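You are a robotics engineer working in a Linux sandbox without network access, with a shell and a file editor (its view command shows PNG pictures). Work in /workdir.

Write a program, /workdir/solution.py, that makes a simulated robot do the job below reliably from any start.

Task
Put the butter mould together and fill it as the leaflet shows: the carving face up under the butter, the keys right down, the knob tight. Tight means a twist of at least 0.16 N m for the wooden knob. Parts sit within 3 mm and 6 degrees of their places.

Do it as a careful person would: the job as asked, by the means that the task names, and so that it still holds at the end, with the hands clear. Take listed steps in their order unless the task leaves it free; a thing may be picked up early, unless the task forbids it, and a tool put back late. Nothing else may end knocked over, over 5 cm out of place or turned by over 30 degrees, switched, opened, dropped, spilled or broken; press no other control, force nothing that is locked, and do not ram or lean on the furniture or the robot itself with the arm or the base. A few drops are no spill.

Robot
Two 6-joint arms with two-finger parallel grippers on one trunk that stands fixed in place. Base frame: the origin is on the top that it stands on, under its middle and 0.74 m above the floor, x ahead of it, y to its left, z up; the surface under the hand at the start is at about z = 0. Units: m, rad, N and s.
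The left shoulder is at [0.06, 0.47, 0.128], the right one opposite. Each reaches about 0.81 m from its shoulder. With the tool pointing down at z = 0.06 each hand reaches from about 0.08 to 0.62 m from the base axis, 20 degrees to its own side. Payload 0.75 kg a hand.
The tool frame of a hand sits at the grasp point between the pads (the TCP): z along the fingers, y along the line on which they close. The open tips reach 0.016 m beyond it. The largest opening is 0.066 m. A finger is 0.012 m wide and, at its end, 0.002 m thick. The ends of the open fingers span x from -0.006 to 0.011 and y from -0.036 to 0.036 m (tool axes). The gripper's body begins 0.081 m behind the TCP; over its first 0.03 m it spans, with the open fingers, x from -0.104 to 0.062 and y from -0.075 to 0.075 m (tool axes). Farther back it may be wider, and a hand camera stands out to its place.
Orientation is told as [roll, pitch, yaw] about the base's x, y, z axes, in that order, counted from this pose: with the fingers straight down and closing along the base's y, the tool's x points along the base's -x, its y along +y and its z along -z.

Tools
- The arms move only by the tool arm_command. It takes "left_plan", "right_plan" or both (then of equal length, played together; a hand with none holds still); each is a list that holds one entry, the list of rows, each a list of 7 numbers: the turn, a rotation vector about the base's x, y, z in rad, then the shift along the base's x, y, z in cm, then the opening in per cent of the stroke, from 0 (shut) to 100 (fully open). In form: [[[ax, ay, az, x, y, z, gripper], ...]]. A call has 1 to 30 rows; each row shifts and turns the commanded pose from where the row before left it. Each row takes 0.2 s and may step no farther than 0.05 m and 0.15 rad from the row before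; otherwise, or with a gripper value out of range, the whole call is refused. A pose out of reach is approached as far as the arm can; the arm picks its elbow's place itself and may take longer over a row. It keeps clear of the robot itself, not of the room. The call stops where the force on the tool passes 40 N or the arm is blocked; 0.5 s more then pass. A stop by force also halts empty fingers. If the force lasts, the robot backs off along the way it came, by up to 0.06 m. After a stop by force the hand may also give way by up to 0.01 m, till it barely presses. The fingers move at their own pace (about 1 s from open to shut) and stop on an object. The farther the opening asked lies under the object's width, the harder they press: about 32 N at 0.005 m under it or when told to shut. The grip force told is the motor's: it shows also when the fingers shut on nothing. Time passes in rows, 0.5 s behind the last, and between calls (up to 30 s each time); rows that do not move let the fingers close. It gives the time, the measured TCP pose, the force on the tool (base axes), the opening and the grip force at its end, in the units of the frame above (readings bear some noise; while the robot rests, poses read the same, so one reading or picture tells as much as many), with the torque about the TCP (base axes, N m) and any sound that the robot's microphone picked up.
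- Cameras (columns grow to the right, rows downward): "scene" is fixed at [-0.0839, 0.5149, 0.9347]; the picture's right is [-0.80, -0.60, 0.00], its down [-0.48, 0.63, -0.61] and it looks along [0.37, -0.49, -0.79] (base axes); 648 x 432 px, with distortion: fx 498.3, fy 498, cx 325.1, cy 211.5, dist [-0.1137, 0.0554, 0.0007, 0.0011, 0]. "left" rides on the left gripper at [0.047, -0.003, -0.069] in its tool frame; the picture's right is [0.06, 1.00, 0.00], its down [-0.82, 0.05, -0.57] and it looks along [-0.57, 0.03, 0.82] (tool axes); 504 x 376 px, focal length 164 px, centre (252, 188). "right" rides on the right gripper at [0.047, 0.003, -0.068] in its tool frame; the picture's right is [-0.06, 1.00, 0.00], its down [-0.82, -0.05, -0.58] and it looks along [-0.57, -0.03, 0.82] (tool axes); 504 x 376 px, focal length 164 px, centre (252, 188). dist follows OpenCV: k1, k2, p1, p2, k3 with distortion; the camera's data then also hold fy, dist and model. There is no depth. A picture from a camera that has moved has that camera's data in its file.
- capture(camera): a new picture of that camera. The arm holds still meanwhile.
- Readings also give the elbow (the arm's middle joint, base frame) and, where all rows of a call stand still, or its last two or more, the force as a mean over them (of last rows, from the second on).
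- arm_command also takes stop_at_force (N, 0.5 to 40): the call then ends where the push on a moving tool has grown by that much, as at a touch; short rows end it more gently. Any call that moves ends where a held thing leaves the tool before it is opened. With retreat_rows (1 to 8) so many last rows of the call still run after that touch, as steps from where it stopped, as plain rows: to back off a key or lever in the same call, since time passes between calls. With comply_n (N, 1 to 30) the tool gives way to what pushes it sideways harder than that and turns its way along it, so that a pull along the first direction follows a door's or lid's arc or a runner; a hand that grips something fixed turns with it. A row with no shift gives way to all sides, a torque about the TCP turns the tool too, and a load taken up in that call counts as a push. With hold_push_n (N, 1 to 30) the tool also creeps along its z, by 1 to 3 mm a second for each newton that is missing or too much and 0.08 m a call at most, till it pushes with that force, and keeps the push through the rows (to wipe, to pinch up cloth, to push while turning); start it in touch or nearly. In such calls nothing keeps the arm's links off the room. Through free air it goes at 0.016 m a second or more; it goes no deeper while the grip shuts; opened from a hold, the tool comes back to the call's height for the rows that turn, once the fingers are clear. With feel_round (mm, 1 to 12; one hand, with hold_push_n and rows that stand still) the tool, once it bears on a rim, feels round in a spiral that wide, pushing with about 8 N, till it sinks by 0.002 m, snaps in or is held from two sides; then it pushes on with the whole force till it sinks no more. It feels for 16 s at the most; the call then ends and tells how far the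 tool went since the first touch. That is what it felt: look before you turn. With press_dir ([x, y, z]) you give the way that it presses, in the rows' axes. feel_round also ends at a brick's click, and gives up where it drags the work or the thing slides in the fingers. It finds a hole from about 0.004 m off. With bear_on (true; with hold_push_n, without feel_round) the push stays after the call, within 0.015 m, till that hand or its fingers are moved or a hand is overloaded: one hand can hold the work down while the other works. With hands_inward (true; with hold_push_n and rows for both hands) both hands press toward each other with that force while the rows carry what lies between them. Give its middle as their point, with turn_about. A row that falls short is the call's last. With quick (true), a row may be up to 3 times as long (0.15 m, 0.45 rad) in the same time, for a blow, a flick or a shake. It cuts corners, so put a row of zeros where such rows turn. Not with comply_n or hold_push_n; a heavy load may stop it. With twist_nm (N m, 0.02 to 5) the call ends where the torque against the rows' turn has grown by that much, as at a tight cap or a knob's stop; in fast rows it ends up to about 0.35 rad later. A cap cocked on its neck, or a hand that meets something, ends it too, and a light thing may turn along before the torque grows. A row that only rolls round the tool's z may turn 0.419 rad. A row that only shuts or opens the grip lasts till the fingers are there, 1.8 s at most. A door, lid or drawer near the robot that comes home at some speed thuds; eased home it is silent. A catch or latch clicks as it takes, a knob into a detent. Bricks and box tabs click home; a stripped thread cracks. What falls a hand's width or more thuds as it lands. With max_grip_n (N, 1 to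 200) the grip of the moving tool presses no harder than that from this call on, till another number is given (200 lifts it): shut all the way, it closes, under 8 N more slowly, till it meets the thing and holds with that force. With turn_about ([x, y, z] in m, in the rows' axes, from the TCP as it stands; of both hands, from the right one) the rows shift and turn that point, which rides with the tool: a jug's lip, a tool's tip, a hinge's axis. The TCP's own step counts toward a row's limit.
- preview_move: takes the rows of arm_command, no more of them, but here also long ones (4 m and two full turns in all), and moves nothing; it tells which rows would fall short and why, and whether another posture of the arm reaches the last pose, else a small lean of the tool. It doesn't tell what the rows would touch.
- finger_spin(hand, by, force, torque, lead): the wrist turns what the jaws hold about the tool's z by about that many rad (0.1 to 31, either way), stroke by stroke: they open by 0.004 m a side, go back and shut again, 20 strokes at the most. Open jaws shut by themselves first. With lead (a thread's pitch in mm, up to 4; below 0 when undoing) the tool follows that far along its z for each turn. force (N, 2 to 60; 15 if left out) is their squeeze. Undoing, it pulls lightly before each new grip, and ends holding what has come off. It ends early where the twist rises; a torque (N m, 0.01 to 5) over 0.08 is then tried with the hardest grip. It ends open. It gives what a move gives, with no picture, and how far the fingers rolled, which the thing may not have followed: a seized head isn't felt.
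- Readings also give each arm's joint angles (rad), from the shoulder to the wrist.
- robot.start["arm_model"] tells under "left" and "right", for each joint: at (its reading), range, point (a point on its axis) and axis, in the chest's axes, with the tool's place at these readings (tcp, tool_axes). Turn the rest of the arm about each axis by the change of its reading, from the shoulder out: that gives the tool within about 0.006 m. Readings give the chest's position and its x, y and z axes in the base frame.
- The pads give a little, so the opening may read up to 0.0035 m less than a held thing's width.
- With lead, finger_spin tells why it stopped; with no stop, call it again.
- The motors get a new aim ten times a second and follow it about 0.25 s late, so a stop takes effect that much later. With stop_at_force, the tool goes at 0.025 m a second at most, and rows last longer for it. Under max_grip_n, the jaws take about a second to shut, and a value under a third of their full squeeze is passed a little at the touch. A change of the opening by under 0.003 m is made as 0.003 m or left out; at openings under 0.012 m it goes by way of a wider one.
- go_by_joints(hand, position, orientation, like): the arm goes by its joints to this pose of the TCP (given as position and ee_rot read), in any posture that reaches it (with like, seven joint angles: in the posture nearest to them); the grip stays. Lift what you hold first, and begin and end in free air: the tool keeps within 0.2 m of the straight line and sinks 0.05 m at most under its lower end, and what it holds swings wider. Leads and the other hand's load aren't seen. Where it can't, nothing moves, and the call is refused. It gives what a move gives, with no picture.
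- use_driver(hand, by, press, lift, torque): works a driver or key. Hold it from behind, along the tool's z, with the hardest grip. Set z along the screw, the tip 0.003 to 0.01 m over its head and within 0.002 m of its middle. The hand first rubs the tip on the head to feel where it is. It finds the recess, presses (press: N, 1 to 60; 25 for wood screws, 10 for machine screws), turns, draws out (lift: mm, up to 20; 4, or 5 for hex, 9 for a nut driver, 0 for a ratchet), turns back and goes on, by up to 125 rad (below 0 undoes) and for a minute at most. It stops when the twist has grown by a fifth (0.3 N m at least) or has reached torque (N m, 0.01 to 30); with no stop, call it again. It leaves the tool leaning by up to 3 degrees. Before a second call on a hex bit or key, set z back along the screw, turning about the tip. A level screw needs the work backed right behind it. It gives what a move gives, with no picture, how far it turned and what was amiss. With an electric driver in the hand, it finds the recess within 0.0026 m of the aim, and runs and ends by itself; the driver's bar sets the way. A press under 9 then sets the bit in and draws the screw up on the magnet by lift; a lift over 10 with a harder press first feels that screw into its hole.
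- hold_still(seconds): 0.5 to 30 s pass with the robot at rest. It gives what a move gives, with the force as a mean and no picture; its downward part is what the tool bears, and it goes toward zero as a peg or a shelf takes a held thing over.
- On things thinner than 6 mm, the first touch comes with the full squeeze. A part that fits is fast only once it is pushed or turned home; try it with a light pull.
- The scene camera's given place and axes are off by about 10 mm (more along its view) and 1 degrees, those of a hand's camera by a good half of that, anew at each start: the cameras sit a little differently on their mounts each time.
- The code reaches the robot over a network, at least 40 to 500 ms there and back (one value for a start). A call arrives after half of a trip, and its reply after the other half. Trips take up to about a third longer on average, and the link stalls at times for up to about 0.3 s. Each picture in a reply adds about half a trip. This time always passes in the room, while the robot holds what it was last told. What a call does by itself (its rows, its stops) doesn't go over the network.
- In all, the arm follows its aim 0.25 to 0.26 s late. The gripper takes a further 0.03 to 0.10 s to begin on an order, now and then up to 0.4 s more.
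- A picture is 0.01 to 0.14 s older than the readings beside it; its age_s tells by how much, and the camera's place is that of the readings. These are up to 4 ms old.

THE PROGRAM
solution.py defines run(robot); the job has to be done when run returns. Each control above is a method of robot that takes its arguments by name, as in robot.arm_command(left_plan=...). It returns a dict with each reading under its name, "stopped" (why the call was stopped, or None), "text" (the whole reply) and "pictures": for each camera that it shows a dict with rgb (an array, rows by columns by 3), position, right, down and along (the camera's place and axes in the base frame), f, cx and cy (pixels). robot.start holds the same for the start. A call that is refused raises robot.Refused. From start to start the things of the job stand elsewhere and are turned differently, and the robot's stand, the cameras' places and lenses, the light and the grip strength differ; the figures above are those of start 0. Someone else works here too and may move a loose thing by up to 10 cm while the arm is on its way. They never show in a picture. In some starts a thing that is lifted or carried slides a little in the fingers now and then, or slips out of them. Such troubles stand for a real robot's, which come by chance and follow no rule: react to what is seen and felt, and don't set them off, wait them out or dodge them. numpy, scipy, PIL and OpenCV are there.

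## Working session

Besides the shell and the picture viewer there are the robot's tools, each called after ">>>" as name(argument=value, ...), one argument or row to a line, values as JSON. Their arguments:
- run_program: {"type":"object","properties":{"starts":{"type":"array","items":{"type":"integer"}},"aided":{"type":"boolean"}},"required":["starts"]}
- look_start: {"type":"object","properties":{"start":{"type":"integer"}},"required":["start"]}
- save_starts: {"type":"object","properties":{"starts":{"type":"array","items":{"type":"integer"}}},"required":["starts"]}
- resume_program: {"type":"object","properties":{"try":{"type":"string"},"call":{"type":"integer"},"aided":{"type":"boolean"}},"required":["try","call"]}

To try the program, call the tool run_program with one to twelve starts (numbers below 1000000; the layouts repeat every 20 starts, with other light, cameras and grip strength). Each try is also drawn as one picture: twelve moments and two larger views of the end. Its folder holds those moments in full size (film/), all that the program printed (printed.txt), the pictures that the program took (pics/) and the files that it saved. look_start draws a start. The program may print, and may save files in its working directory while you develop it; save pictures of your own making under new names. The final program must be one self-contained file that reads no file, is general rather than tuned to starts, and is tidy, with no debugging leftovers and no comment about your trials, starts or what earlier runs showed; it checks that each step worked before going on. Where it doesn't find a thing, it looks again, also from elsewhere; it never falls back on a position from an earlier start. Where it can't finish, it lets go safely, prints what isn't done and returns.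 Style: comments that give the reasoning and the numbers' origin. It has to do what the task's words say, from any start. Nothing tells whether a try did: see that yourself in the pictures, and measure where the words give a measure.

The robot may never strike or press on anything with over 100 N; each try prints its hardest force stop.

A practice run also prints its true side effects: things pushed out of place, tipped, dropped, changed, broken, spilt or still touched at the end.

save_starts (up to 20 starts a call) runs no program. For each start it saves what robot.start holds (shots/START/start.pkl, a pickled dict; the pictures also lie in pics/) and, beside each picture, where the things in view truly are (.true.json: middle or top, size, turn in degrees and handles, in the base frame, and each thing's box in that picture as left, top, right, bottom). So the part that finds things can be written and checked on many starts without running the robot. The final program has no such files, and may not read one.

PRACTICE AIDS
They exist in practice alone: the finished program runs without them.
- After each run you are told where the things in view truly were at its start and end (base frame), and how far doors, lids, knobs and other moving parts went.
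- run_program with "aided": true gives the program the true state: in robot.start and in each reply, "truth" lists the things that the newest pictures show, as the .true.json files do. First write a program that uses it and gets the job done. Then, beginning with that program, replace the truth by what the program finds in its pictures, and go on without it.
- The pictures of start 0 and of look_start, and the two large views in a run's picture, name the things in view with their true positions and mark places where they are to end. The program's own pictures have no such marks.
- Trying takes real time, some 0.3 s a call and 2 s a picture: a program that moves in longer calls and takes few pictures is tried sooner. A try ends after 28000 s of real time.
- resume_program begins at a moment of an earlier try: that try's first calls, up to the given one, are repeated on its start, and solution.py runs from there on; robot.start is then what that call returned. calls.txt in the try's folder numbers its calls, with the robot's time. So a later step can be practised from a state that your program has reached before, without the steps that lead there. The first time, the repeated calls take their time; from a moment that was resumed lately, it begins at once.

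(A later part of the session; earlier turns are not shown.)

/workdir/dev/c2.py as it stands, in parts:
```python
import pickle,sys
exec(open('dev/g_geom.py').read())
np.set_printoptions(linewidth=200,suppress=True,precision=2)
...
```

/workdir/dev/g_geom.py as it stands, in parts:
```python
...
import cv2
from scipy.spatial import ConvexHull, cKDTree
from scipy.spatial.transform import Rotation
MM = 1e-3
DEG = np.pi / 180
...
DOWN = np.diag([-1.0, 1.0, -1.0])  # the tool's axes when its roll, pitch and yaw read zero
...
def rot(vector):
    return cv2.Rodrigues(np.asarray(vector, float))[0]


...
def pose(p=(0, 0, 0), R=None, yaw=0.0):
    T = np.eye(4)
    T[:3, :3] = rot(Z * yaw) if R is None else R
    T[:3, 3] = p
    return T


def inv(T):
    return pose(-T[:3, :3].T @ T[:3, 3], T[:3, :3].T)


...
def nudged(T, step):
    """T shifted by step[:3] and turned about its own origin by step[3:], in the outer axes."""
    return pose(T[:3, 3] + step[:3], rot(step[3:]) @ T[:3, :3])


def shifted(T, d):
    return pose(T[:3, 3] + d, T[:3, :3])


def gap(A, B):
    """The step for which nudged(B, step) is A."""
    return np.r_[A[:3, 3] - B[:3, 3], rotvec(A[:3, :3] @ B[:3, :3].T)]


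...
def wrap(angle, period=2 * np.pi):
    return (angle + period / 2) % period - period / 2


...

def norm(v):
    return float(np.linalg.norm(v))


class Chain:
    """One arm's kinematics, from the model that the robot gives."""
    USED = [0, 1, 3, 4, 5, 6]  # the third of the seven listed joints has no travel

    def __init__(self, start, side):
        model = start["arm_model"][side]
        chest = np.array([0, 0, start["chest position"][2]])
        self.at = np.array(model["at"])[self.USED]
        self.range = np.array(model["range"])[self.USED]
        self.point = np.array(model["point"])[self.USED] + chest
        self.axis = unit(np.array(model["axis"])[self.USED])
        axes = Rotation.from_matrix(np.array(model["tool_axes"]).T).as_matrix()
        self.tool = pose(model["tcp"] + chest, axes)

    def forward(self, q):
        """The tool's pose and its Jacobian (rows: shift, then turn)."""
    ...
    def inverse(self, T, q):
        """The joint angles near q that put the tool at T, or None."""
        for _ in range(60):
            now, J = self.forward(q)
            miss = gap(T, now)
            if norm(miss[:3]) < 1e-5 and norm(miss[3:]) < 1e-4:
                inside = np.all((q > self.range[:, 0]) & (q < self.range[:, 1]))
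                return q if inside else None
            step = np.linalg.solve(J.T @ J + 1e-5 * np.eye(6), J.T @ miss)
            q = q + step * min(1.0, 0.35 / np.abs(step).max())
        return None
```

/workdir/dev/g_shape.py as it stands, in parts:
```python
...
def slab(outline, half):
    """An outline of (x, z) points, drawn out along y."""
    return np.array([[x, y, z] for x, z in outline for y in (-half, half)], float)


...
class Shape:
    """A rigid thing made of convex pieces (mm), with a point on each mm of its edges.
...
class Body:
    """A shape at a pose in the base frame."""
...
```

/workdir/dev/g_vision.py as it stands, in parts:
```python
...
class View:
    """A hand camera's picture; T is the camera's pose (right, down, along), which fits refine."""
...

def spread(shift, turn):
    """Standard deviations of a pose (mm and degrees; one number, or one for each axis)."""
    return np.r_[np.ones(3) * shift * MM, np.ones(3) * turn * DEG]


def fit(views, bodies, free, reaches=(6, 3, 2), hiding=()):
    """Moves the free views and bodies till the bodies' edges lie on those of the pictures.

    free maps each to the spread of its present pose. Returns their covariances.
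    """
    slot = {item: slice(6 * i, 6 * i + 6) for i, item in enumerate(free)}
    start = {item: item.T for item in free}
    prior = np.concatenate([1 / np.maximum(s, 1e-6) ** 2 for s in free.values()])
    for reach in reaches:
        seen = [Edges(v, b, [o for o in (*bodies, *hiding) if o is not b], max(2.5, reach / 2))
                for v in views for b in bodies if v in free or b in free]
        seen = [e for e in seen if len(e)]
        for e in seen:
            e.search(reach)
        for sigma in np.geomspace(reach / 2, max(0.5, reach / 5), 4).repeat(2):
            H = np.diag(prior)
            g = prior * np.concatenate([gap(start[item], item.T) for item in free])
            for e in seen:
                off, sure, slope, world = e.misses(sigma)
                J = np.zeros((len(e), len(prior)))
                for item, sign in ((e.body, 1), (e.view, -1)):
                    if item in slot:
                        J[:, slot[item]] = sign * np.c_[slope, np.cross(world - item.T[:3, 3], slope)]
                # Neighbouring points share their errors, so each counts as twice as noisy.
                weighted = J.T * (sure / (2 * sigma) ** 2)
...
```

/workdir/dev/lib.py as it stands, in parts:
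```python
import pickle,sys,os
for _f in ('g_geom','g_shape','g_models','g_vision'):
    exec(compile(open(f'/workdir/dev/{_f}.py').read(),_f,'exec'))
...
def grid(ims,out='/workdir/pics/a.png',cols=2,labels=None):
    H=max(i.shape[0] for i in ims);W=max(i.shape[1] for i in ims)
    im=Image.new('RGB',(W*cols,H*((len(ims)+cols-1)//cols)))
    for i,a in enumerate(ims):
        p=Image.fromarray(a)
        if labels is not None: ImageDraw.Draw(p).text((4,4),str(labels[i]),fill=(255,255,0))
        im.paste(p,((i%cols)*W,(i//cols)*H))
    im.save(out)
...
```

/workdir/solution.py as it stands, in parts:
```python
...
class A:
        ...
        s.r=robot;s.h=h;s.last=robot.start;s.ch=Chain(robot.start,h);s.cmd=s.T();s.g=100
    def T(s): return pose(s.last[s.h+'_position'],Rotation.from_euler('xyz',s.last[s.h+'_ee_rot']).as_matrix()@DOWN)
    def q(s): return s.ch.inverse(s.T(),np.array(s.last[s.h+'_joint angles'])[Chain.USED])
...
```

```bash
cd /workdir && python3 - <<'E'
import pickle,numpy as np
for h in('left','right'):
    A=np.array([np.r_[s[h+'_position'],s[h+'_ee_rot'],s['arm_model'][h]['point'][1][:2],s['chest position']] for s in (pickle.load(open(f'shots/{i}/start.pkl','rb')) for i in range(20))])
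    print(h,A.min(0),A.max(0))
s=open('dev/g_geom.py').read()
s=s.replace('''                inside = np.all((q > self.range[:, 0]) & (q < self.range[:, 1]))
                return q if inside else None
''','''                return q
''').replace('for _ in range(60):','for _ in range(25):')
s=s.replace('''def norm(v):
    return float(np.linalg.norm(v))
''','''def norm(v):
    return float(np.linalg.norm(v))


def spread(shift, turn, axes=np.eye(3)):
    """A pose's covariance from standard deviations in mm and degrees: one number, or one for each axis."""
    both = np.kron(np.eye(2), axes)
    return both * np.r_[np.ones(3) * shift * MM, np.ones(3) * turn * DEG] ** 2 @ both.T
''')
open('dev/g_geom.py','w').write(s)
s=open('dev/g_vision.py').read()
i=s.index('def spread');j=s.index('def fit');s=s[:i]+s[j:]
s=s.replace("prior = np.concatenate([1 / np.maximum(s, 1e-6) ** 2 for s in free.values()])","prior = block_diag(*map(np.linalg.inv, free.values()))")
s=s.replace("H = np.diag(prior)","H = prior.copy()").replace("g = prior * np.concatenate","g = prior @ np.concatenate")
s=s.replace("free maps each to the spread of its present pose. Returns their covariances.","free maps each to the covariance of its present pose. Returns their new covariances.")
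open('dev/g_vision.py','w').write(s)
s=open('dev/g_geom.py').read()
s=s.replace("from scipy.spatial import ConvexHull, cKDTree","from scipy.linalg import block_diag\nfrom scipy.spatial import ConvexHull")
open('dev/g_geom.py','w').write(s)
E
cat >> dev/g_models.py <<'E'
LEAFLET = Shape(slab([(0, 0), (124, 265), (193, 0)], 210))


# The gripper, in the tool's axes. The fingers were measured in the hands' pictures, with y counted
# from their gripping faces; they lean inward and touch a thing only with the last few mm.
TIP = np.array([3.2, 0, 16.3]) * MM  # between the middles of the fingers' ends
STROKE = 66 * MM


def _fingers(*pieces):
    return [Shape(*[np.vstack(p) * [1, s, 1] for p in pieces]) for s in (-1, 1)]


_END = box((-1.7, 8.2), (0, 1.55), (16.3, 16.3))
FINGERTIPS = _fingers([_END, box((-18.3, 17.4), (4.5, 22.1), (-30, -30))])
FINGERS = _fingers([_END, box((-29, 23.4), (7.5, 35.4), (-60, -60))],
                   [box((-22, 21), (6, 27), (-40, -40)), box((-29, 26), (7, 45), (-47, -80))])
# The gripper's body as the robot's description gives it, and a 42 mm housing behind the camera's lens.
PALM = Shape(box((-104, 62), 75, (-160, -81)),
             slab([(64, -57), (30, -81), (43, -100), (77, -76)], 24))
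E
cat > dev/g_hand.py <<'E'


# ---------------------------------------------------------------- the arms

class Trouble(Exception):
    """A step has not worked."""


class Hand:
    """An arm with its gripper and camera. Its methods take true poses, not those that the robot tells.

    The told ones are off by several mm and degrees. Offsets of the six joints, of the arm's base and
    of the camera on its mount explain that to about 0.3 mm; they are learnt from every picture.
    """
    # Friction holds each joint till its aim is about this far ahead (rad; measured by reversing them).
    PLAY = np.array([2.5, 16, 8, 3.5, 4, 2.5]) * 1e-3
    JOINT_DOUBT = np.diag(np.r_[np.array([2, 1, 1, 3, 2.5, 1.5]) * DEG, np.array([12, 12, 5]) * MM] ** 2)

    def __init__(self, robot, side):
        self.robot, self.side = robot, side
        self.sign = 1 if side == "left" else -1
        self.chain = Chain(robot.start, side)
        self.errors = np.zeros(15)  # joints, base, mount
        self.doubt = block_diag(self.JOINT_DOUBT, spread(7, 0.8))
        self.leftover = np.zeros(6)  # what the newest picture showed beyond the errors
        self.sag = np.zeros(6)  # how far the joints rest from their aim, friction aside
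        self.opening = STROKE
        self._read(robot.start)
        self.aim = self.q
        self.lenses = [inv(self.chain.forward(self.q)[0]) @ View(robot.start["pictures"][side]).told]

    # ------------------------------------------------------------ where the hand is

    def _read(self, reply):
        told = pose(reply[self.side + "_position"],
                    Rotation.from_euler("xyz", reply[self.side + "_ee_rot"]).as_matrix() @ DOWN)
        # The joints' own readings are rounded more coarsely than the pose.
        self.q = self._joints(told, np.array(reply[self.side + "_joint angles"])[Chain.USED])
        self.width = reply[self.side + "_grip_width"]

    def _joints(self, told, near):
        q = self.chain.inverse(told, near)
        return near if q is None else q

    @property
    def lens(self):
        """The camera's told pose in the tool's frame."""
        first = self.lenses[0]
        return nudged(first, np.median([gap(T, first) for T in self.lenses], axis=0))

    @property
    def mount(self):
        """The camera's true pose in the tool's frame."""
        return nudged(self.lens, self.errors[9:])

    def tool(self, q):
        return shifted(self.chain.forward(q + self.errors[:6])[0], self.errors[6:9])

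    @property
    def T(self):
        return nudged(self.tool(self.q), self.leftover)

    def solve(self, T, near=None):
        """The joint readings at which the tool is at T, or None if the arm cannot work there."""
        target = shifted(nudged(T, -self.leftover), -self.errors[6:9])
        if near is None:
            out = target[:3, 3] - 0.2 * target[:3, 2] - self.chain.point[1]
            heading = np.arctan2(out[1], out[0])
            near = np.array([heading * self.chain.axis[0, 2], 0.2, 1.3, 0, 1.5, 0])
            twist = (inv(self.chain.forward(near)[0]) @ target)[:2, 0]
            near[5] = np.arctan2(twist[1], twist[0]) * np.sign(self.chain.axis[5] @ self.chain.tool[:3, 2])
        q = self.chain.inverse(target, near + self.errors[:6])
        if q is None:
            return None
        q = wrap(q - self.errors[:6])
        inside = np.all((q > self.chain.range[:, 0] + 0.03) & (q < self.chain.range[:, 1] - 0.03))
        # With the elbow or the wrist almost straight, small steps need large turns of the joints.
        return q if inside and q[2] > 0.3 and q[4] > 0.2 else None

    # ------------------------------------------------------------ moving

    def _follow(self, path, rest=3, **options):
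        """Leads the joints through path. The rows of rest let the soft arm catch up."""
        rows, last = [], self.chain.forward(self.aim)[0]
        for q in path:
            self.aim = q + self.sag + self.PLAY * np.tanh((q - self.q) / 0.004)
            T = self.chain.forward(self.aim)[0]
            step = gap(T, last)
            parts = int(max(norm(step[:3]) / 0.048, norm(step[3:]) / 0.145)) + 1
            rows += [np.r_[step[3:], 100 * step[:3]] / parts] * parts
            last = T
        self._send(rows + [np.zeros(6)] * rest, **options)
        ahead = self.aim - self.q - self.sag
        self.sag = self.sag + ahead - np.clip(ahead, -self.PLAY, self.PLAY)

    def _send(self, rows, **options):
        rows = [[*map(float, row), float(100 * self.opening / STROKE)] for row in rows]
        for i in range(0, len(rows), 30):
            reply = self.robot.arm_command(**{self.side + "_plan": [rows[i:i + 30]]}, **options)
            self._read(reply)
            if reply["stopped"]:
                self.aim = self.q
                raise Trouble(f"the {self.side} arm was stopped: {reply['stopped']}")

    def travel(self, T):
        """Swings to T joint by joint, which stays in reach; both ends must be clear of everything."""
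        goal = self.solve(T)
        if goal is None:
            raise Trouble(f"the {self.side} arm cannot reach {T[:3, 3].round(2)}")
        count = int(max(norm(gap(T, self.T)[:3]) / 0.025, np.abs(goal - self.q).max() / 0.11)) + 2
        heights = self.T[2, 3], T[2, 3]
        path = []
        for share in (1 - np.cos(np.pi * np.arange(1, count + 1) / count)) / 2:
            q = self.q + share * (goal - self.q)
            # The swing may dip below the straight line; the shoulder makes up for that.
            dip = np.interp(share, (0, 1), heights) - self.tool(q)[2, 3]
            q[1] += max(dip, 0) / self.chain.forward(q)[1][2, 1] * (share < 1)
            path.append(q)
        self._follow(path)

    def move(self, T, pace=0.012, rest=3, **options):
        """Goes straight to T, by about pace in each row."""
        here, step = self.T, gap(T, self.T)
        count = int(max(norm(step[:3]) / pace, norm(step[3:]) / 0.1)) + 1
        path = [self.q]
        for i in range(count):
            path.append(self.solve(nudged(here, step * (i + 1) / count), path[-1]))
            if path[-1] is None:
                raise Trouble(f"the {self.side} arm cannot reach {T[:3, 3].round(2)}")
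        self._follow(path[1:], rest, **options)

    def grip(self, opening, **options):
        self.opening = min(opening, STROKE)
        self._send([np.zeros(6)] * 2, **options)

    # ------------------------------------------------------------ seeing

    def fingers(self, T, width, shapes=FINGERS):
        return [Body(shape, T @ pose(Y * s * width / 2)) for s, shape in zip((-1, 1), shapes)]

    def capture(self):
        view = View(self.robot.capture(camera=self.side)["pictures"][self.side])
        self.lenses.append(inv(self.chain.forward(self.q)[0]) @ view.told)
        # The arm creeps on after a move, so the picture's own pose is the newer reading.
        view.q = self.q = self._joints(view.told @ inv(self.lens), self.q)
        view.width = self.width
        return view
E
cat > dev/build.py <<'E'
import sys,os
parts=['g_geom','g_shape','g_models','g_vision','g_hand','g_job']
s=''.join(open(f'/workdir/dev/{p}.py').read() for p in parts if os.path.exists(f'/workdir/dev/{p}.py'))
for extra in sys.argv[1:]: s+='\n\n'+open(f'/workdir/dev/{extra}.py').read()
open('/workdir/solution.py','w').write(s);compile(s,'solution.py','exec');print(s.count('\n'),'lines')
E
cat > dev/x_survey.py <<'E'
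import pickle
def run(robot):
    H=[Hand(robot,s) for s in('left','right')];log=[]
    def park(h): h.travel(pose([0.26,h.sign*0.47,0.22],DOWN))
    for h in H: park(h)
    for h in H:
        for x,y,z,yaw in((0.27,0.46,0.20,0),(0.27,0.27,0.20,0),(0.32,0.10,0.22,0),(0.33,0.12,0.19,-90),(0.36,0.28,0.19,-90),(0.36,0.46,0.19,-90),(0.40,0.42,0.19,0),(0.39,0.25,0.19,0),(0.33,0.22,0.19,90)):
            h.travel(pose([x,h.sign*y,z],rot(Z*h.sign*yaw*DEG)@DOWN))
            c=h.capture();log.append(dict(side=h.side,rgb=c.rgb,told=c.told,q=c.q,f=c.f,miss=gap(h.T,pose([x,h.sign*y,z],rot(Z*h.sign*yaw*DEG)@DOWN)),sag=h.sag,lens=h.lens))
        park(h)
    pickle.dump(dict(log=log,start=robot.start),open('log.pkl','wb'))
E
python3 dev/build.py x_survey
```

```text
left [ 2.824e-01  7.800e-03  2.153e-01  5.000e-03  2.000e-03 -2.000e-03
  6.000e-02  4.700e-01 -2.000e-04 -2.000e-04  1.278e-01] [4.079e-01 3.328e-01 2.880e-01 1.300e-02 1.100e-02 0.000e+00 6.000e-02
 4.700e-01 2.000e-04 1.000e-04 1.283e-01]
right [ 3.060e-01 -2.691e-01  2.152e-01 -1.200e-02  5.000e-03  0.000e+00
  6.000e-02 -4.700e-01 -2.000e-04 -2.000e-04  1.278e-01] [ 3.600e-01 -4.250e-02  2.801e-01 -5.000e-03  1.000e-02  3.000e-03
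  6.000e-02 -4.700e-01  2.000e-04  1.000e-04  1.283e-01]
582 lines
```

```bash
cd /workdir && sed -i "s/for _f in ('g_geom','g_shape','g_models','g_vision'):/for _f in ('g_geom','g_shape','g_models','g_vision','g_hand','g_job'):\n  if os.path.exists(f'\/workdir\/dev\/{_f}.py'):/" dev/lib.py && cat >> dev/lib.py <<'E'
class Fake:
    def __init__(s,start): s.start=start
def fake(s): return Fake(pickle.load(open(f'/workdir/shots/{s%20}/start.pkl','rb')))
E
cat > dev/t5.py <<'E'
exec(open('/workdir/dev/lib.py').read())
import time
for side in('left','right'):
    h=Hand(fake(1),side);t=time.time()
    for x,y,z,yaw in((0.27,0.46,0.20,0),(0.27,0.27,0.20,0),(0.32,0.10,0.22,0),(0.33,0.12,0.19,-90),(0.36,0.28,0.19,-90),(0.36,0.46,0.19,-90),(0.40,0.42,0.19,0),(0.39,0.25,0.19,0),(0.33,0.22,0.19,90)):
        print(h.solve(pose([x,h.sign*y,z],rot(Z*h.sign*yaw*DEG)@DOWN)),end=' ')
    print(time.time()-t)
E
python3 dev/t5.py
```

```text
[ 0.05 -0.49  2.13  0.    1.5   0.05] [ 0.76 -0.22  1.91  0.    1.46  0.76] [0.96 0.33 1.15 0.   1.66 0.96] [ 0.91  0.29  1.31 -0.    1.54 -0.66] [ 0.56 -0.01  1.71 -0.    1.44 -1.01] [ 0.03 -0.19  1.9  -0.    1.42 -1.54] [ 0.15 -0.04  1.75  0.    1.44  0.15] [0.59 0.13 1.53 0.   1.48 0.59] [0.75 0.04 1.66 0.   1.45 2.32] 0.00978851318359375
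[ 0.05 -0.49  2.13  0.    1.5   0.05] [ 0.76 -0.22  1.91  0.    1.46  0.76] [0.96 0.33 1.15 0.   1.66 0.96] [ 0.91  0.29  1.31 -0.    1.54 -0.66] [ 0.56 -0.01  1.71 -0.    1.44 -1.01] [ 0.03 -0.18  1.9  -0.    1.42 -1.54] [ 0.15 -0.04  1.75  0.    1.44  0.15] [0.59 0.13 1.53 0.   1.48 0.59] [0.75 0.04 1.66 0.   1.45 2.32] 0.009348392486572266
```

>>> run_program(
  starts=[0,1,2,3,4,5,6,7,8,9],
  aided=true,
)

```text
start 0: the program ran to its end; ended at 91 s after 40 calls; force stops 0; side effects: none; picture: runs/013_start0/film.png
truly, at the start (base frame, m): mould plinth middle [0.335, -0.085, 0.011], turned -90.0 degrees; end board middle [0.302, 0.15, 0.045], turned -90.0 degrees; side board middle [0.262, 0.28, 0.041], turned -90.0 degrees; end board middle [0.157, 0.078, 0.035], turned -81.0 degrees; side board middle [0.347, 0.28, 0.041], turned -90.0 degrees; walnut key middle [0.25, -0.255, 0.046], turned -90.0 degrees; walnut key middle [0.25, -0.315, 0.046], turned -90.0 degrees; walnut key middle [0.25, -0.375, 0.046], turned -90.0 degrees; walnut key middle [0.25, -0.435, 0.046], turned -90.0 degrees; carved block middle [0.497, 0.34, 0.016], turned -54.0 degrees; butter block middle [0.365, -0.295, 0.029], turned -90.0 degrees; presser plate middle [0.462, -0.497, 0.032], turned -163.0 degrees; wooden knob middle [0.472, -0.36, 0.027], turned -90.0 degrees; mould board middle [0.362, 0.21, 0.011], turned -90.0 degrees; butter board middle [0.362, -0.38, 0.016], turned -90.0 degrees; butter mould leaflet middle [0.638, -0.063, 0.133], turned -90.0 degrees
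truly, at the end (base frame, m): mould plinth middle [0.335, -0.085, 0.011], turned -90.0 degrees; end board middle [0.302, 0.15, 0.045], turned -90.0 degrees; side board middle [0.262, 0.28, 0.041], turned -90.0 degrees; end board middle [0.157, 0.078, 0.035], turned -81.0 degrees; side board middle [0.347, 0.28, 0.041], turned -90.0 degrees; walnut key middle [0.25, -0.255, 0.046], turned -90.0 degrees; walnut key middle [0.25, -0.315, 0.046], turned -90.0 degrees; walnut key middle [0.25, -0.375, 0.046], turned -90.0 degrees; walnut key middle [0.25, -0.435, 0.046], turned -90.0 degrees; carved block middle [0.497, 0.34, 0.016], turned -54.0 degrees; butter block middle [0.365, -0.295, 0.029], turned -90.0 degrees; presser plate middle [0.462, -0.497, 0.032], turned -163.0 degrees; wooden knob middle [0.472, -0.36, 0.027], turned -90.0 degrees; butter board middle [0.362, -0.38, 0.016], turned -90.0 degrees; mould board middle [0.362, 0.21, 0.011], turned -90.0 degrees

start 1: the program ran to its end; ended at 104 s after 40 calls; force stops 0; side effects: none; picture: runs/013_start1/film.png
truly, at the start (base frame, m): mould plinth middle [0.335, 0.015, 0.011], turned -90.0 degrees; end board middle [0.302, 0.25, 0.045], turned -90.0 degrees; side board middle [0.262, 0.38, 0.041], turned -90.0 degrees; end board middle [0.302, 0.18, 0.045], turned -90.0 degrees; side board middle [0.347, 0.38, 0.041], turned -90.0 degrees; walnut key middle [0.25, -0.155, 0.046], turned -90.0 degrees; walnut key middle [0.25, -0.215, 0.046], turned -90.0 degrees; walnut key middle [0.25, -0.275, 0.046], turned -90.0 degrees; walnut key middle [0.25, -0.335, 0.046], turned -90.0 degrees; carved block middle [0.453, 0.277, 0.016], turned 24.0 degrees; butter block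 middle [0.365, -0.195, 0.029], turned -90.0 degrees; presser plate middle [0.334, -0.331, 0.032], turned -70.0 degrees; wooden knob middle [0.472, -0.26, 0.027], turned -90.0 degrees; butter board middle [0.362, -0.28, 0.016], turned -90.0 degrees; mould board middle [0.362, 0.31, 0.011], turned -90.0 degrees; butter mould leaflet middle [0.636, 0.022, 0.133], turned -90.0 degrees
truly, at the end (base frame, m): mould plinth middle [0.335, 0.015, 0.011], turned -90.0 degrees; end board middle [0.302, 0.25, 0.045], turned -90.0 degrees; side board middle [0.262, 0.38, 0.041], turned -90.0 degrees; end board middle [0.302, 0.18, 0.045], turned -90.0 degrees; side board middle [0.347, 0.38, 0.041], turned -90.0 degrees; walnut key middle [0.25, -0.155, 0.046], turned -90.0 degrees; walnut key middle [0.25, -0.215, 0.046], turned -90.0 degrees; walnut key middle [0.25, -0.275, 0.046], turned -90.0 degrees; walnut key middle [0.25, -0.335, 0.046], turned -90.0 degrees; carved block middle [0.453, 0.277, 0.016], turned 24.0 degrees; butter block middle [0.365, -0.195, 0.029], turned -90.0 degrees; presser plate middle [0.334, -0.331, 0.032], turned -70.0 degrees; wooden knob middle [0.472, -0.26, 0.027], turned -90.0 degrees; mould board middle [0.362, 0.31, 0.011], turned -90.0 degrees; butter board middle [0.362, -0.28, 0.016], turned -90.0 degrees

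start 2: the program ran to its end; ended at 89 s after 40 calls; force stops 0; side effects: none; picture: runs/013_start2/film.png
truly, at the start (base frame, m): mould plinth middle [0.335, 0.015, 0.011], turned -90.0 degrees; end board middle [0.305, 0.32, 0.045], turned 179.0 degrees; side board middle [0.262, 0.38, 0.041], turned -90.0 degrees; end board middle [0.302, 0.18, 0.045], turned -90.0 degrees; side board middle [0.347, 0.38, 0.041], turned -90.0 degrees; walnut key middle [0.251, -0.155, 0.046], turned -90.0 degrees; walnut key middle [0.25, -0.215, 0.046], turned -90.0 degrees; walnut key middle [0.25, -0.275, 0.046], turned -90.0 degrees; walnut key middle [0.25, -0.335, 0.046], turned -90.0 degrees; carved block middle [0.481, 0.382, 0.016], turned -49.0 degrees; butter block middle [0.365, -0.195, 0.029], turned -90.0 degrees; presser plate middle [0.459, -0.379, 0.032], turned -164.0 degrees; wooden knob middle [0.44, -0.26, 0.027], turned 25.0 degrees; butter board middle [0.362, -0.28, 0.016], turned -90.0 degrees; mould board middle [0.362, 0.31, 0.011], turned -90.0 degrees; butter mould leaflet middle [0.635, 0.015, 0.133], turned -90.0 degrees
truly, at the end (base frame, m): mould plinth middle [0.335, 0.015, 0.011], turned -90.0 degrees; end board middle [0.305, 0.32, 0.045], turned 179.0 degrees; side board middle [0.262, 0.38, 0.041], turned -90.0 degrees; end board middle [0.302, 0.18, 0.045], turned -90.0 degrees; side board middle [0.347, 0.38, 0.041], turned -90.0 degrees; walnut key middle [0.251, -0.155, 0.046], turned -90.0 degrees; walnut key middle [0.25, -0.215, 0.046], turned -90.0 degrees; walnut key middle [0.25, -0.275, 0.046], turned -90.0 degrees; walnut key middle [0.25, -0.335, 0.046], turned -90.0 degrees; carved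 block middle [0.481, 0.382, 0.016], turned -49.0 degrees; butter block middle [0.365, -0.195, 0.029], turned -90.0 degrees; presser plate middle [0.459, -0.379, 0.032], turned -164.0 degrees; wooden knob middle [0.44, -0.26, 0.027], turned 25.0 degrees; mould board middle [0.362, 0.31, 0.011], turned -90.0 degrees; butter board middle [0.362, -0.28, 0.016], turned -90.0 degrees

start 3: the program ran to its end; ended at 96 s after 40 calls; force stops 0; side effects: none; picture: runs/013_start3/film.png
truly, at the start (base frame, m): mould plinth middle [0.335, 0.015, 0.011], turned -90.0 degrees; end board middle [0.302, 0.25, 0.045], turned -90.0 degrees; side board middle [0.262, 0.38, 0.041], turned -90.0 degrees; end board middle [0.218, 0.166, 0.045], turned -91.0 degrees; side board middle [0.347, 0.38, 0.041], turned -90.0 degrees; walnut key middle [0.251, -0.155, 0.046], turned -90.0 degrees; walnut key middle [0.25, -0.215, 0.046], turned -90.0 degrees; walnut key middle [0.25, -0.275, 0.046], turned -90.0 degrees; walnut key middle [0.25, -0.335, 0.046], turned -90.0 degrees; carved block middle [0.488, 0.328, 0.016], turned 37.0 degrees; butter block middle [0.463, -0.162, 0.029], turned 114.0 degrees; presser plate middle [0.389, -0.431, 0.032], turned -168.0 degrees; wooden knob middle [0.472, -0.26, 0.027], turned -90.0 degrees; butter board middle [0.362, -0.28, 0.016], turned -90.0 degrees; mould board middle [0.362, 0.31, 0.011], turned -90.0 degrees; butter mould leaflet middle [0.635, 0.015, 0.133], turned -90.0 degrees
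truly, at the end (base frame, m): mould plinth middle [0.335, 0.015, 0.011], turned -90.0 degrees; end board middle [0.302, 0.25, 0.045], turned -90.0 degrees; side board middle [0.262, 0.38, 0.041], turned -90.0 degrees; end board middle [0.218, 0.166, 0.045], turned -91.0 degrees; side board middle [0.347, 0.38, 0.041], turned -90.0 degrees; walnut key middle [0.251, -0.155, 0.046], turned -90.0 degrees; walnut key middle [0.25, -0.215, 0.046], turned -90.0 degrees; walnut key middle [0.25, -0.275, 0.046], turned -90.0 degrees; walnut key middle [0.25, -0.335, 0.046], turned -90.0 degrees; carved block middle [0.488, 0.328, 0.016], turned 37.0 degrees; butter block middle [0.463, -0.162, 0.029], turned 114.0 degrees; presser plate middle [0.389, -0.431, 0.032], turned -168.0 degrees; wooden knob middle [0.472, -0.26, 0.027], turned -90.0 degrees; mould board middle [0.362, 0.31, 0.011], turned -90.0 degrees; butter board middle [0.362, -0.28, 0.016], turned -90.0 degrees

start 4: the program ran to its end; ended at 95 s after 40 calls; force stops 0; side effects: none; picture: runs/013_start4/film.png
truly, at the start (base frame, m): mould plinth middle [0.335, 0.015, 0.011], turned -90.0 degrees; end board middle [0.302, 0.25, 0.045], turned -90.0 degrees; side board middle [0.262, 0.38, 0.041], turned -90.0 degrees; end board middle [0.302, 0.345, 0.045], turned -3.0 degrees; side board middle [0.347, 0.38, 0.041], turned -90.0 degrees; walnut key middle [0.251, -0.155, 0.046], turned -90.0 degrees; walnut key middle [0.25, -0.215, 0.046], turned -90.0 degrees; walnut key middle [0.25, -0.275, 0.046], turned -90.0 degrees; walnut key middle [0.25, -0.335, 0.046], turned -90.0 degrees; carved block middle [0.479, 0.311, 0.016], turned -25.0 degrees; butter block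 middle [0.422, -0.161, 0.029], turned 15.0 degrees; presser plate middle [0.502, -0.324, 0.032], turned -180.0 degrees; wooden knob middle [0.472, -0.26, 0.027], turned -90.0 degrees; butter board middle [0.362, -0.28, 0.016], turned -90.0 degrees; mould board middle [0.362, 0.31, 0.011], turned -90.0 degrees; butter mould leaflet middle [0.635, 0.015, 0.133], turned -90.0 degrees
truly, at the end (base frame, m): mould plinth middle [0.335, 0.015, 0.011], turned -90.0 degrees; end board middle [0.302, 0.25, 0.045], turned -90.0 degrees; side board middle [0.262, 0.38, 0.041], turned -90.0 degrees; end board middle [0.302, 0.345, 0.045], turned -3.0 degrees; side board middle [0.347, 0.38, 0.041], turned -90.0 degrees; walnut key middle [0.251, -0.155, 0.046], turned -90.0 degrees; walnut key middle [0.25, -0.215, 0.046], turned -90.0 degrees; walnut key middle [0.25, -0.275, 0.046], turned -90.0 degrees; walnut key middle [0.25, -0.335, 0.046], turned -90.0 degrees; carved block middle [0.479, 0.311, 0.016], turned -25.0 degrees; butter block middle [0.422, -0.161, 0.029], turned 15.0 degrees; presser plate middle [0.502, -0.324, 0.032], turned -180.0 degrees; wooden knob middle [0.472, -0.26, 0.027], turned -90.0 degrees; mould board middle [0.362, 0.31, 0.011], turned -90.0 degrees; butter board middle [0.362, -0.28, 0.016], turned -90.0 degrees

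start 5: the program ran to its end; ended at 83 s after 40 calls; force stops 0; side effects: none; picture: runs/013_start5/film.png
truly, at the start (base frame, m): mould plinth middle [0.335, 0.015, 0.011], turned -90.0 degrees; end board middle [0.301, 0.412, 0.045], turned 2.0 degrees; side board middle [0.262, 0.38, 0.041], turned -90.0 degrees; end board middle [0.302, 0.18, 0.045], turned -90.0 degrees; side board middle [0.347, 0.38, 0.041], turned -90.0 degrees; walnut key middle [0.251, -0.155, 0.046], turned -90.0 degrees; walnut key middle [0.25, -0.215, 0.046], turned -90.0 degrees; walnut key middle [0.25, -0.275, 0.046], turned -90.0 degrees; walnut key middle [0.25, -0.335, 0.046], turned -90.0 degrees; carved block middle [0.482, 0.341, 0.016], turned 61.0 degrees; butter block middle [0.472, -0.088, 0.027], turned 88.0 degrees; presser plate middle [0.385, -0.388, 0.032], turned -15.0 degrees; wooden knob middle [0.472, -0.26, 0.027], turned -90.0 degrees; mould board middle [0.362, 0.31, 0.011], turned -90.0 degrees; butter board middle [0.362, -0.28, 0.016], turned -90.0 degrees; butter mould leaflet middle [0.635, 0.015, 0.133], turned -90.0 degrees
truly, at the end (base frame, m): mould plinth middle [0.335, 0.015, 0.011], turned -90.0 degrees; end board middle [0.301, 0.412, 0.045], turned 2.0 degrees; side board middle [0.262, 0.38, 0.041], turned -90.0 degrees; end board middle [0.302, 0.18, 0.045], turned -90.0 degrees; side board middle [0.347, 0.38, 0.041], turned -90.0 degrees; walnut key middle [0.251, -0.155, 0.046], turned -90.0 degrees; walnut key middle [0.25, -0.215, 0.046], turned -90.0 degrees; walnut key middle [0.25, -0.275, 0.046], turned -90.0 degrees; walnut key middle [0.25, -0.335, 0.046], turned -90.0 degrees; carved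 block middle [0.482, 0.341, 0.016], turned 61.0 degrees; butter block middle [0.472, -0.088, 0.027], turned 88.0 degrees; presser plate middle [0.385, -0.388, 0.032], turned -15.0 degrees; wooden knob middle [0.472, -0.26, 0.027], turned -90.0 degrees; mould board middle [0.362, 0.31, 0.011], turned -90.0 degrees; butter board middle [0.362, -0.28, 0.016], turned -90.0 degrees

start 6: the program ran to its end; ended at 97 s after 40 calls; force stops 0; side effects: none; picture: runs/013_start6/film.png
truly, at the start (base frame, m): mould plinth middle [0.335, 0.015, 0.011], turned -90.0 degrees; end board middle [0.302, 0.25, 0.045], turned -90.0 degrees; side board middle [0.262, 0.38, 0.041], turned -90.0 degrees; end board middle [0.302, 0.18, 0.045], turned -90.0 degrees; side board middle [0.347, 0.38, 0.041], turned -90.0 degrees; walnut key middle [0.251, -0.155, 0.046], turned -90.0 degrees; walnut key middle [0.25, -0.215, 0.046], turned -90.0 degrees; walnut key middle [0.25, -0.275, 0.046], turned -90.0 degrees; walnut key middle [0.25, -0.335, 0.046], turned -90.0 degrees; carved block middle [0.506, 0.388, 0.016], turned -148.0 degrees; butter block middle [0.428, -0.164, 0.029], turned -71.0 degrees; presser plate middle [0.502, -0.345, 0.032], turned 24.0 degrees; wooden knob middle [0.472, -0.26, 0.027], turned -90.0 degrees; mould board middle [0.362, 0.31, 0.011], turned -90.0 degrees; butter board middle [0.362, -0.28, 0.016], turned -90.0 degrees; butter mould leaflet middle [0.635, 0.015, 0.133], turned -90.0 degrees
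truly, at the end (base frame, m): mould plinth middle [0.335, 0.015, 0.011], turned -90.0 degrees; end board middle [0.302, 0.25, 0.045], turned -90.0 degrees; side board middle [0.262, 0.38, 0.041], turned -90.0 degrees; end board middle [0.302, 0.18, 0.045], turned -90.0 degrees; side board middle [0.347, 0.38, 0.041], turned -90.0 degrees; walnut key middle [0.251, -0.155, 0.046], turned -90.0 degrees; walnut key middle [0.25, -0.215, 0.046], turned -90.0 degrees; walnut key middle [0.25, -0.275, 0.046], turned -90.0 degrees; walnut key middle [0.25, -0.335, 0.046], turned -90.0 degrees; carved block middle [0.506, 0.388, 0.016], turned -148.0 degrees; presser plate middle [0.502, -0.345, 0.032], turned 24.0 degrees; wooden knob middle [0.472, -0.26, 0.027], turned -90.0 degrees; mould board middle [0.362, 0.31, 0.011], turned -90.0 degrees; butter board middle [0.362, -0.28, 0.016], turned -90.0 degrees

start 7: the program ran to its end; ended at 84 s after 40 calls; force stops 0; side effects: none; picture: runs/013_start7/film.png
truly, at the start (base frame, m): mould plinth middle [0.335, -0.085, 0.011], turned -90.0 degrees; end board middle [0.302, 0.15, 0.045], turned -90.0 degrees; side board middle [0.262, 0.28, 0.041], turned -90.0 degrees; end board middle [0.302, 0.08, 0.045], turned -90.0 degrees; side board middle [0.347, 0.28, 0.041], turned -90.0 degrees; walnut key middle [0.251, -0.255, 0.046], turned -90.0 degrees; walnut key middle [0.25, -0.315, 0.046], turned -90.0 degrees; walnut key middle [0.25, -0.375, 0.046], turned -90.0 degrees; walnut key middle [0.25, -0.435, 0.046], turned -90.0 degrees; carved block middle [0.45, 0.304, 0.016], turned 81.0 degrees; butter block middle [0.344, -0.247, 0.029], turned -18.0 degrees; presser plate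 middle [0.374, -0.519, 0.032], turned -103.0 degrees; wooden knob middle [0.396, -0.359, 0.027], turned 143.0 degrees; butter board middle [0.362, -0.38, 0.016], turned -90.0 degrees; mould board middle [0.362, 0.21, 0.011], turned -90.0 degrees; butter mould leaflet middle [0.635, -0.085, 0.133], turned -90.0 degrees
truly, at the end (base frame, m): mould plinth middle [0.335, -0.085, 0.011], turned -90.0 degrees; end board middle [0.302, 0.15, 0.045], turned -90.0 degrees; side board middle [0.262, 0.28, 0.041], turned -90.0 degrees; end board middle [0.302, 0.08, 0.045], turned -90.0 degrees; side board middle [0.347, 0.28, 0.041], turned -90.0 degrees; walnut key middle [0.251, -0.255, 0.046], turned -90.0 degrees; walnut key middle [0.25, -0.315, 0.046], turned -90.0 degrees; walnut key middle [0.25, -0.375, 0.046], turned -90.0 degrees; walnut key middle [0.25, -0.435, 0.046], turned -90.0 degrees; carved block middle [0.45, 0.304, 0.016], turned 81.0 degrees; butter block middle [0.344, -0.247, 0.029], turned -18.0 degrees; presser plate middle [0.374, -0.519, 0.032], turned -103.0 degrees; wooden knob middle [0.396, -0.359, 0.027], turned 143.0 degrees; butter board middle [0.362, -0.38, 0.016], turned -90.0 degrees; mould board middle [0.362, 0.21, 0.011], turned -90.0 degrees

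start 8: the program ran to its end; ended at 100 s after 40 calls; force stops 0; side effects: none; picture: runs/013_start8/film.png
truly, at the start (base frame, m): mould plinth middle [0.335, 0.015, 0.011], turned -90.0 degrees; end board middle [0.302, 0.25, 0.045], turned -90.0 degrees; side board middle [0.262, 0.38, 0.041], turned -90.0 degrees; end board middle [0.293, 0.161, 0.045], turned -104.0 degrees; side board middle [0.347, 0.38, 0.041], turned -90.0 degrees; walnut key middle [0.251, -0.155, 0.046], turned -90.0 degrees; walnut key middle [0.25, -0.215, 0.046], turned -90.0 degrees; walnut key middle [0.25, -0.275, 0.046], turned -90.0 degrees; walnut key middle [0.25, -0.335, 0.046], turned -90.0 degrees; carved block middle [0.449, 0.244, 0.016], turned -61.0 degrees; butter block middle [0.371, -0.163, 0.029], turned 2.0 degrees; presser plate middle [0.361, -0.32, 0.032], turned 26.0 degrees; wooden knob middle [0.455, -0.267, 0.027], turned -52.0 degrees; mould board middle [0.362, 0.31, 0.011], turned -90.0 degrees; butter board middle [0.362, -0.28, 0.016], turned -90.0 degrees; butter mould leaflet middle [0.635, 0.015, 0.133], turned -90.0 degrees
truly, at the end (base frame, m): mould plinth middle [0.335, 0.015, 0.011], turned -90.0 degrees; end board middle [0.302, 0.25, 0.045], turned -90.0 degrees; side board middle [0.262, 0.38, 0.041], turned -90.0 degrees; end board middle [0.293, 0.161, 0.045], turned -104.0 degrees; side board middle [0.347, 0.38, 0.041], turned -90.0 degrees; walnut key middle [0.251, -0.155, 0.046], turned -90.0 degrees; walnut key middle [0.25, -0.215, 0.046], turned -90.0 degrees; walnut key middle [0.25, -0.275, 0.046], turned -90.0 degrees; walnut key middle [0.25, -0.335, 0.046], turned -90.0 degrees; carved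 block middle [0.449, 0.244, 0.016], turned -61.0 degrees; butter block middle [0.371, -0.163, 0.029], turned 2.0 degrees; presser plate middle [0.361, -0.32, 0.032], turned 26.0 degrees; mould board middle [0.362, 0.31, 0.011], turned -90.0 degrees; butter board middle [0.362, -0.28, 0.016], turned -90.0 degrees

start 9: the program ran to its end; ended at 95 s after 40 calls; force stops 0; side effects: none; picture: runs/013_start9/film.png
truly, at the start (base frame, m): mould plinth middle [0.335, -0.085, 0.011], turned -90.0 degrees; end board middle [0.302, 0.15, 0.045], turned -90.0 degrees; side board middle [0.262, 0.28, 0.041], turned -90.0 degrees; end board middle [0.22, 0.358, 0.045], turned 173.0 degrees; side board middle [0.347, 0.28, 0.041], turned -90.0 degrees; walnut key middle [0.251, -0.255, 0.046], turned -90.0 degrees; walnut key middle [0.25, -0.315, 0.046], turned -90.0 degrees; walnut key middle [0.25, -0.375, 0.046], turned -90.0 degrees; walnut key middle [0.25, -0.435, 0.046], turned -90.0 degrees; carved block middle [0.455, 0.205, 0.016], turned -96.0 degrees; butter block middle [0.464, -0.269, 0.029], turned 92.0 degrees; presser plate middle [0.328, -0.543, 0.032], turned -115.0 degrees; wooden knob middle [0.386, -0.362, 0.027], turned 60.0 degrees; butter board middle [0.362, -0.38, 0.016], turned -90.0 degrees; mould board middle [0.362, 0.21, 0.011], turned -90.0 degrees; butter mould leaflet middle [0.635, -0.085, 0.133], turned -90.0 degrees
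truly, at the end (base frame, m): mould plinth middle [0.335, -0.085, 0.011], turned -90.0 degrees; end board middle [0.302, 0.15, 0.045], turned -90.0 degrees; side board middle [0.262, 0.28, 0.041], turned -90.0 degrees; end board middle [0.22, 0.358, 0.045], turned 173.0 degrees; side board middle [0.347, 0.28, 0.041], turned -90.0 degrees; walnut key middle [0.251, -0.255, 0.046], turned -90.0 degrees; walnut key middle [0.25, -0.315, 0.046], turned -90.0 degrees; walnut key middle [0.25, -0.375, 0.046], turned -90.0 degrees; walnut key middle [0.25, -0.435, 0.046], turned -90.0 degrees; carved block middle [0.455, 0.205, 0.016], turned -96.0 degrees; butter block middle [0.464, -0.269, 0.029], turned 92.0 degrees; presser plate middle [0.328, -0.543, 0.032], turned -115.0 degrees; wooden knob middle [0.386, -0.362, 0.027], turned 60.0 degrees; butter board middle [0.362, -0.38, 0.016], turned -90.0 degrees; mould board middle [0.362, 0.21, 0.011], turned -90.0 degrees
```

```bash
cd /workdir && cat > dev/t5.py <<'E'
exec(open('/workdir/dev/lib.py').read())
M=[]
for s in range(10):
    P=pickle.load(open(f'runs/013_start{s}/log.pkl','rb'));M+=[e['miss'] for e in P['log']]
print(np.mean(M,0)*1000,np.std(M,0)*1000,np.abs(M).max(0)*1000)
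P=pickle.load(open(f'runs/013_start8/log.pkl','rb'))
grid([cv2.resize(e['rgb'],None,fx=.7,fy=.7,interpolation=cv2.INTER_AREA) for e in P['log']][:15],cols=5)
E
python3 dev/t5.py
```

```text
[-0.69 -0.05 -1.12 -0.33 -2.43 -0.12] [ 1.28  2.09  3.09 11.71 17.11  3.66] [ 4.67  5.65  8.96 42.95 50.04 10.1 ]
```

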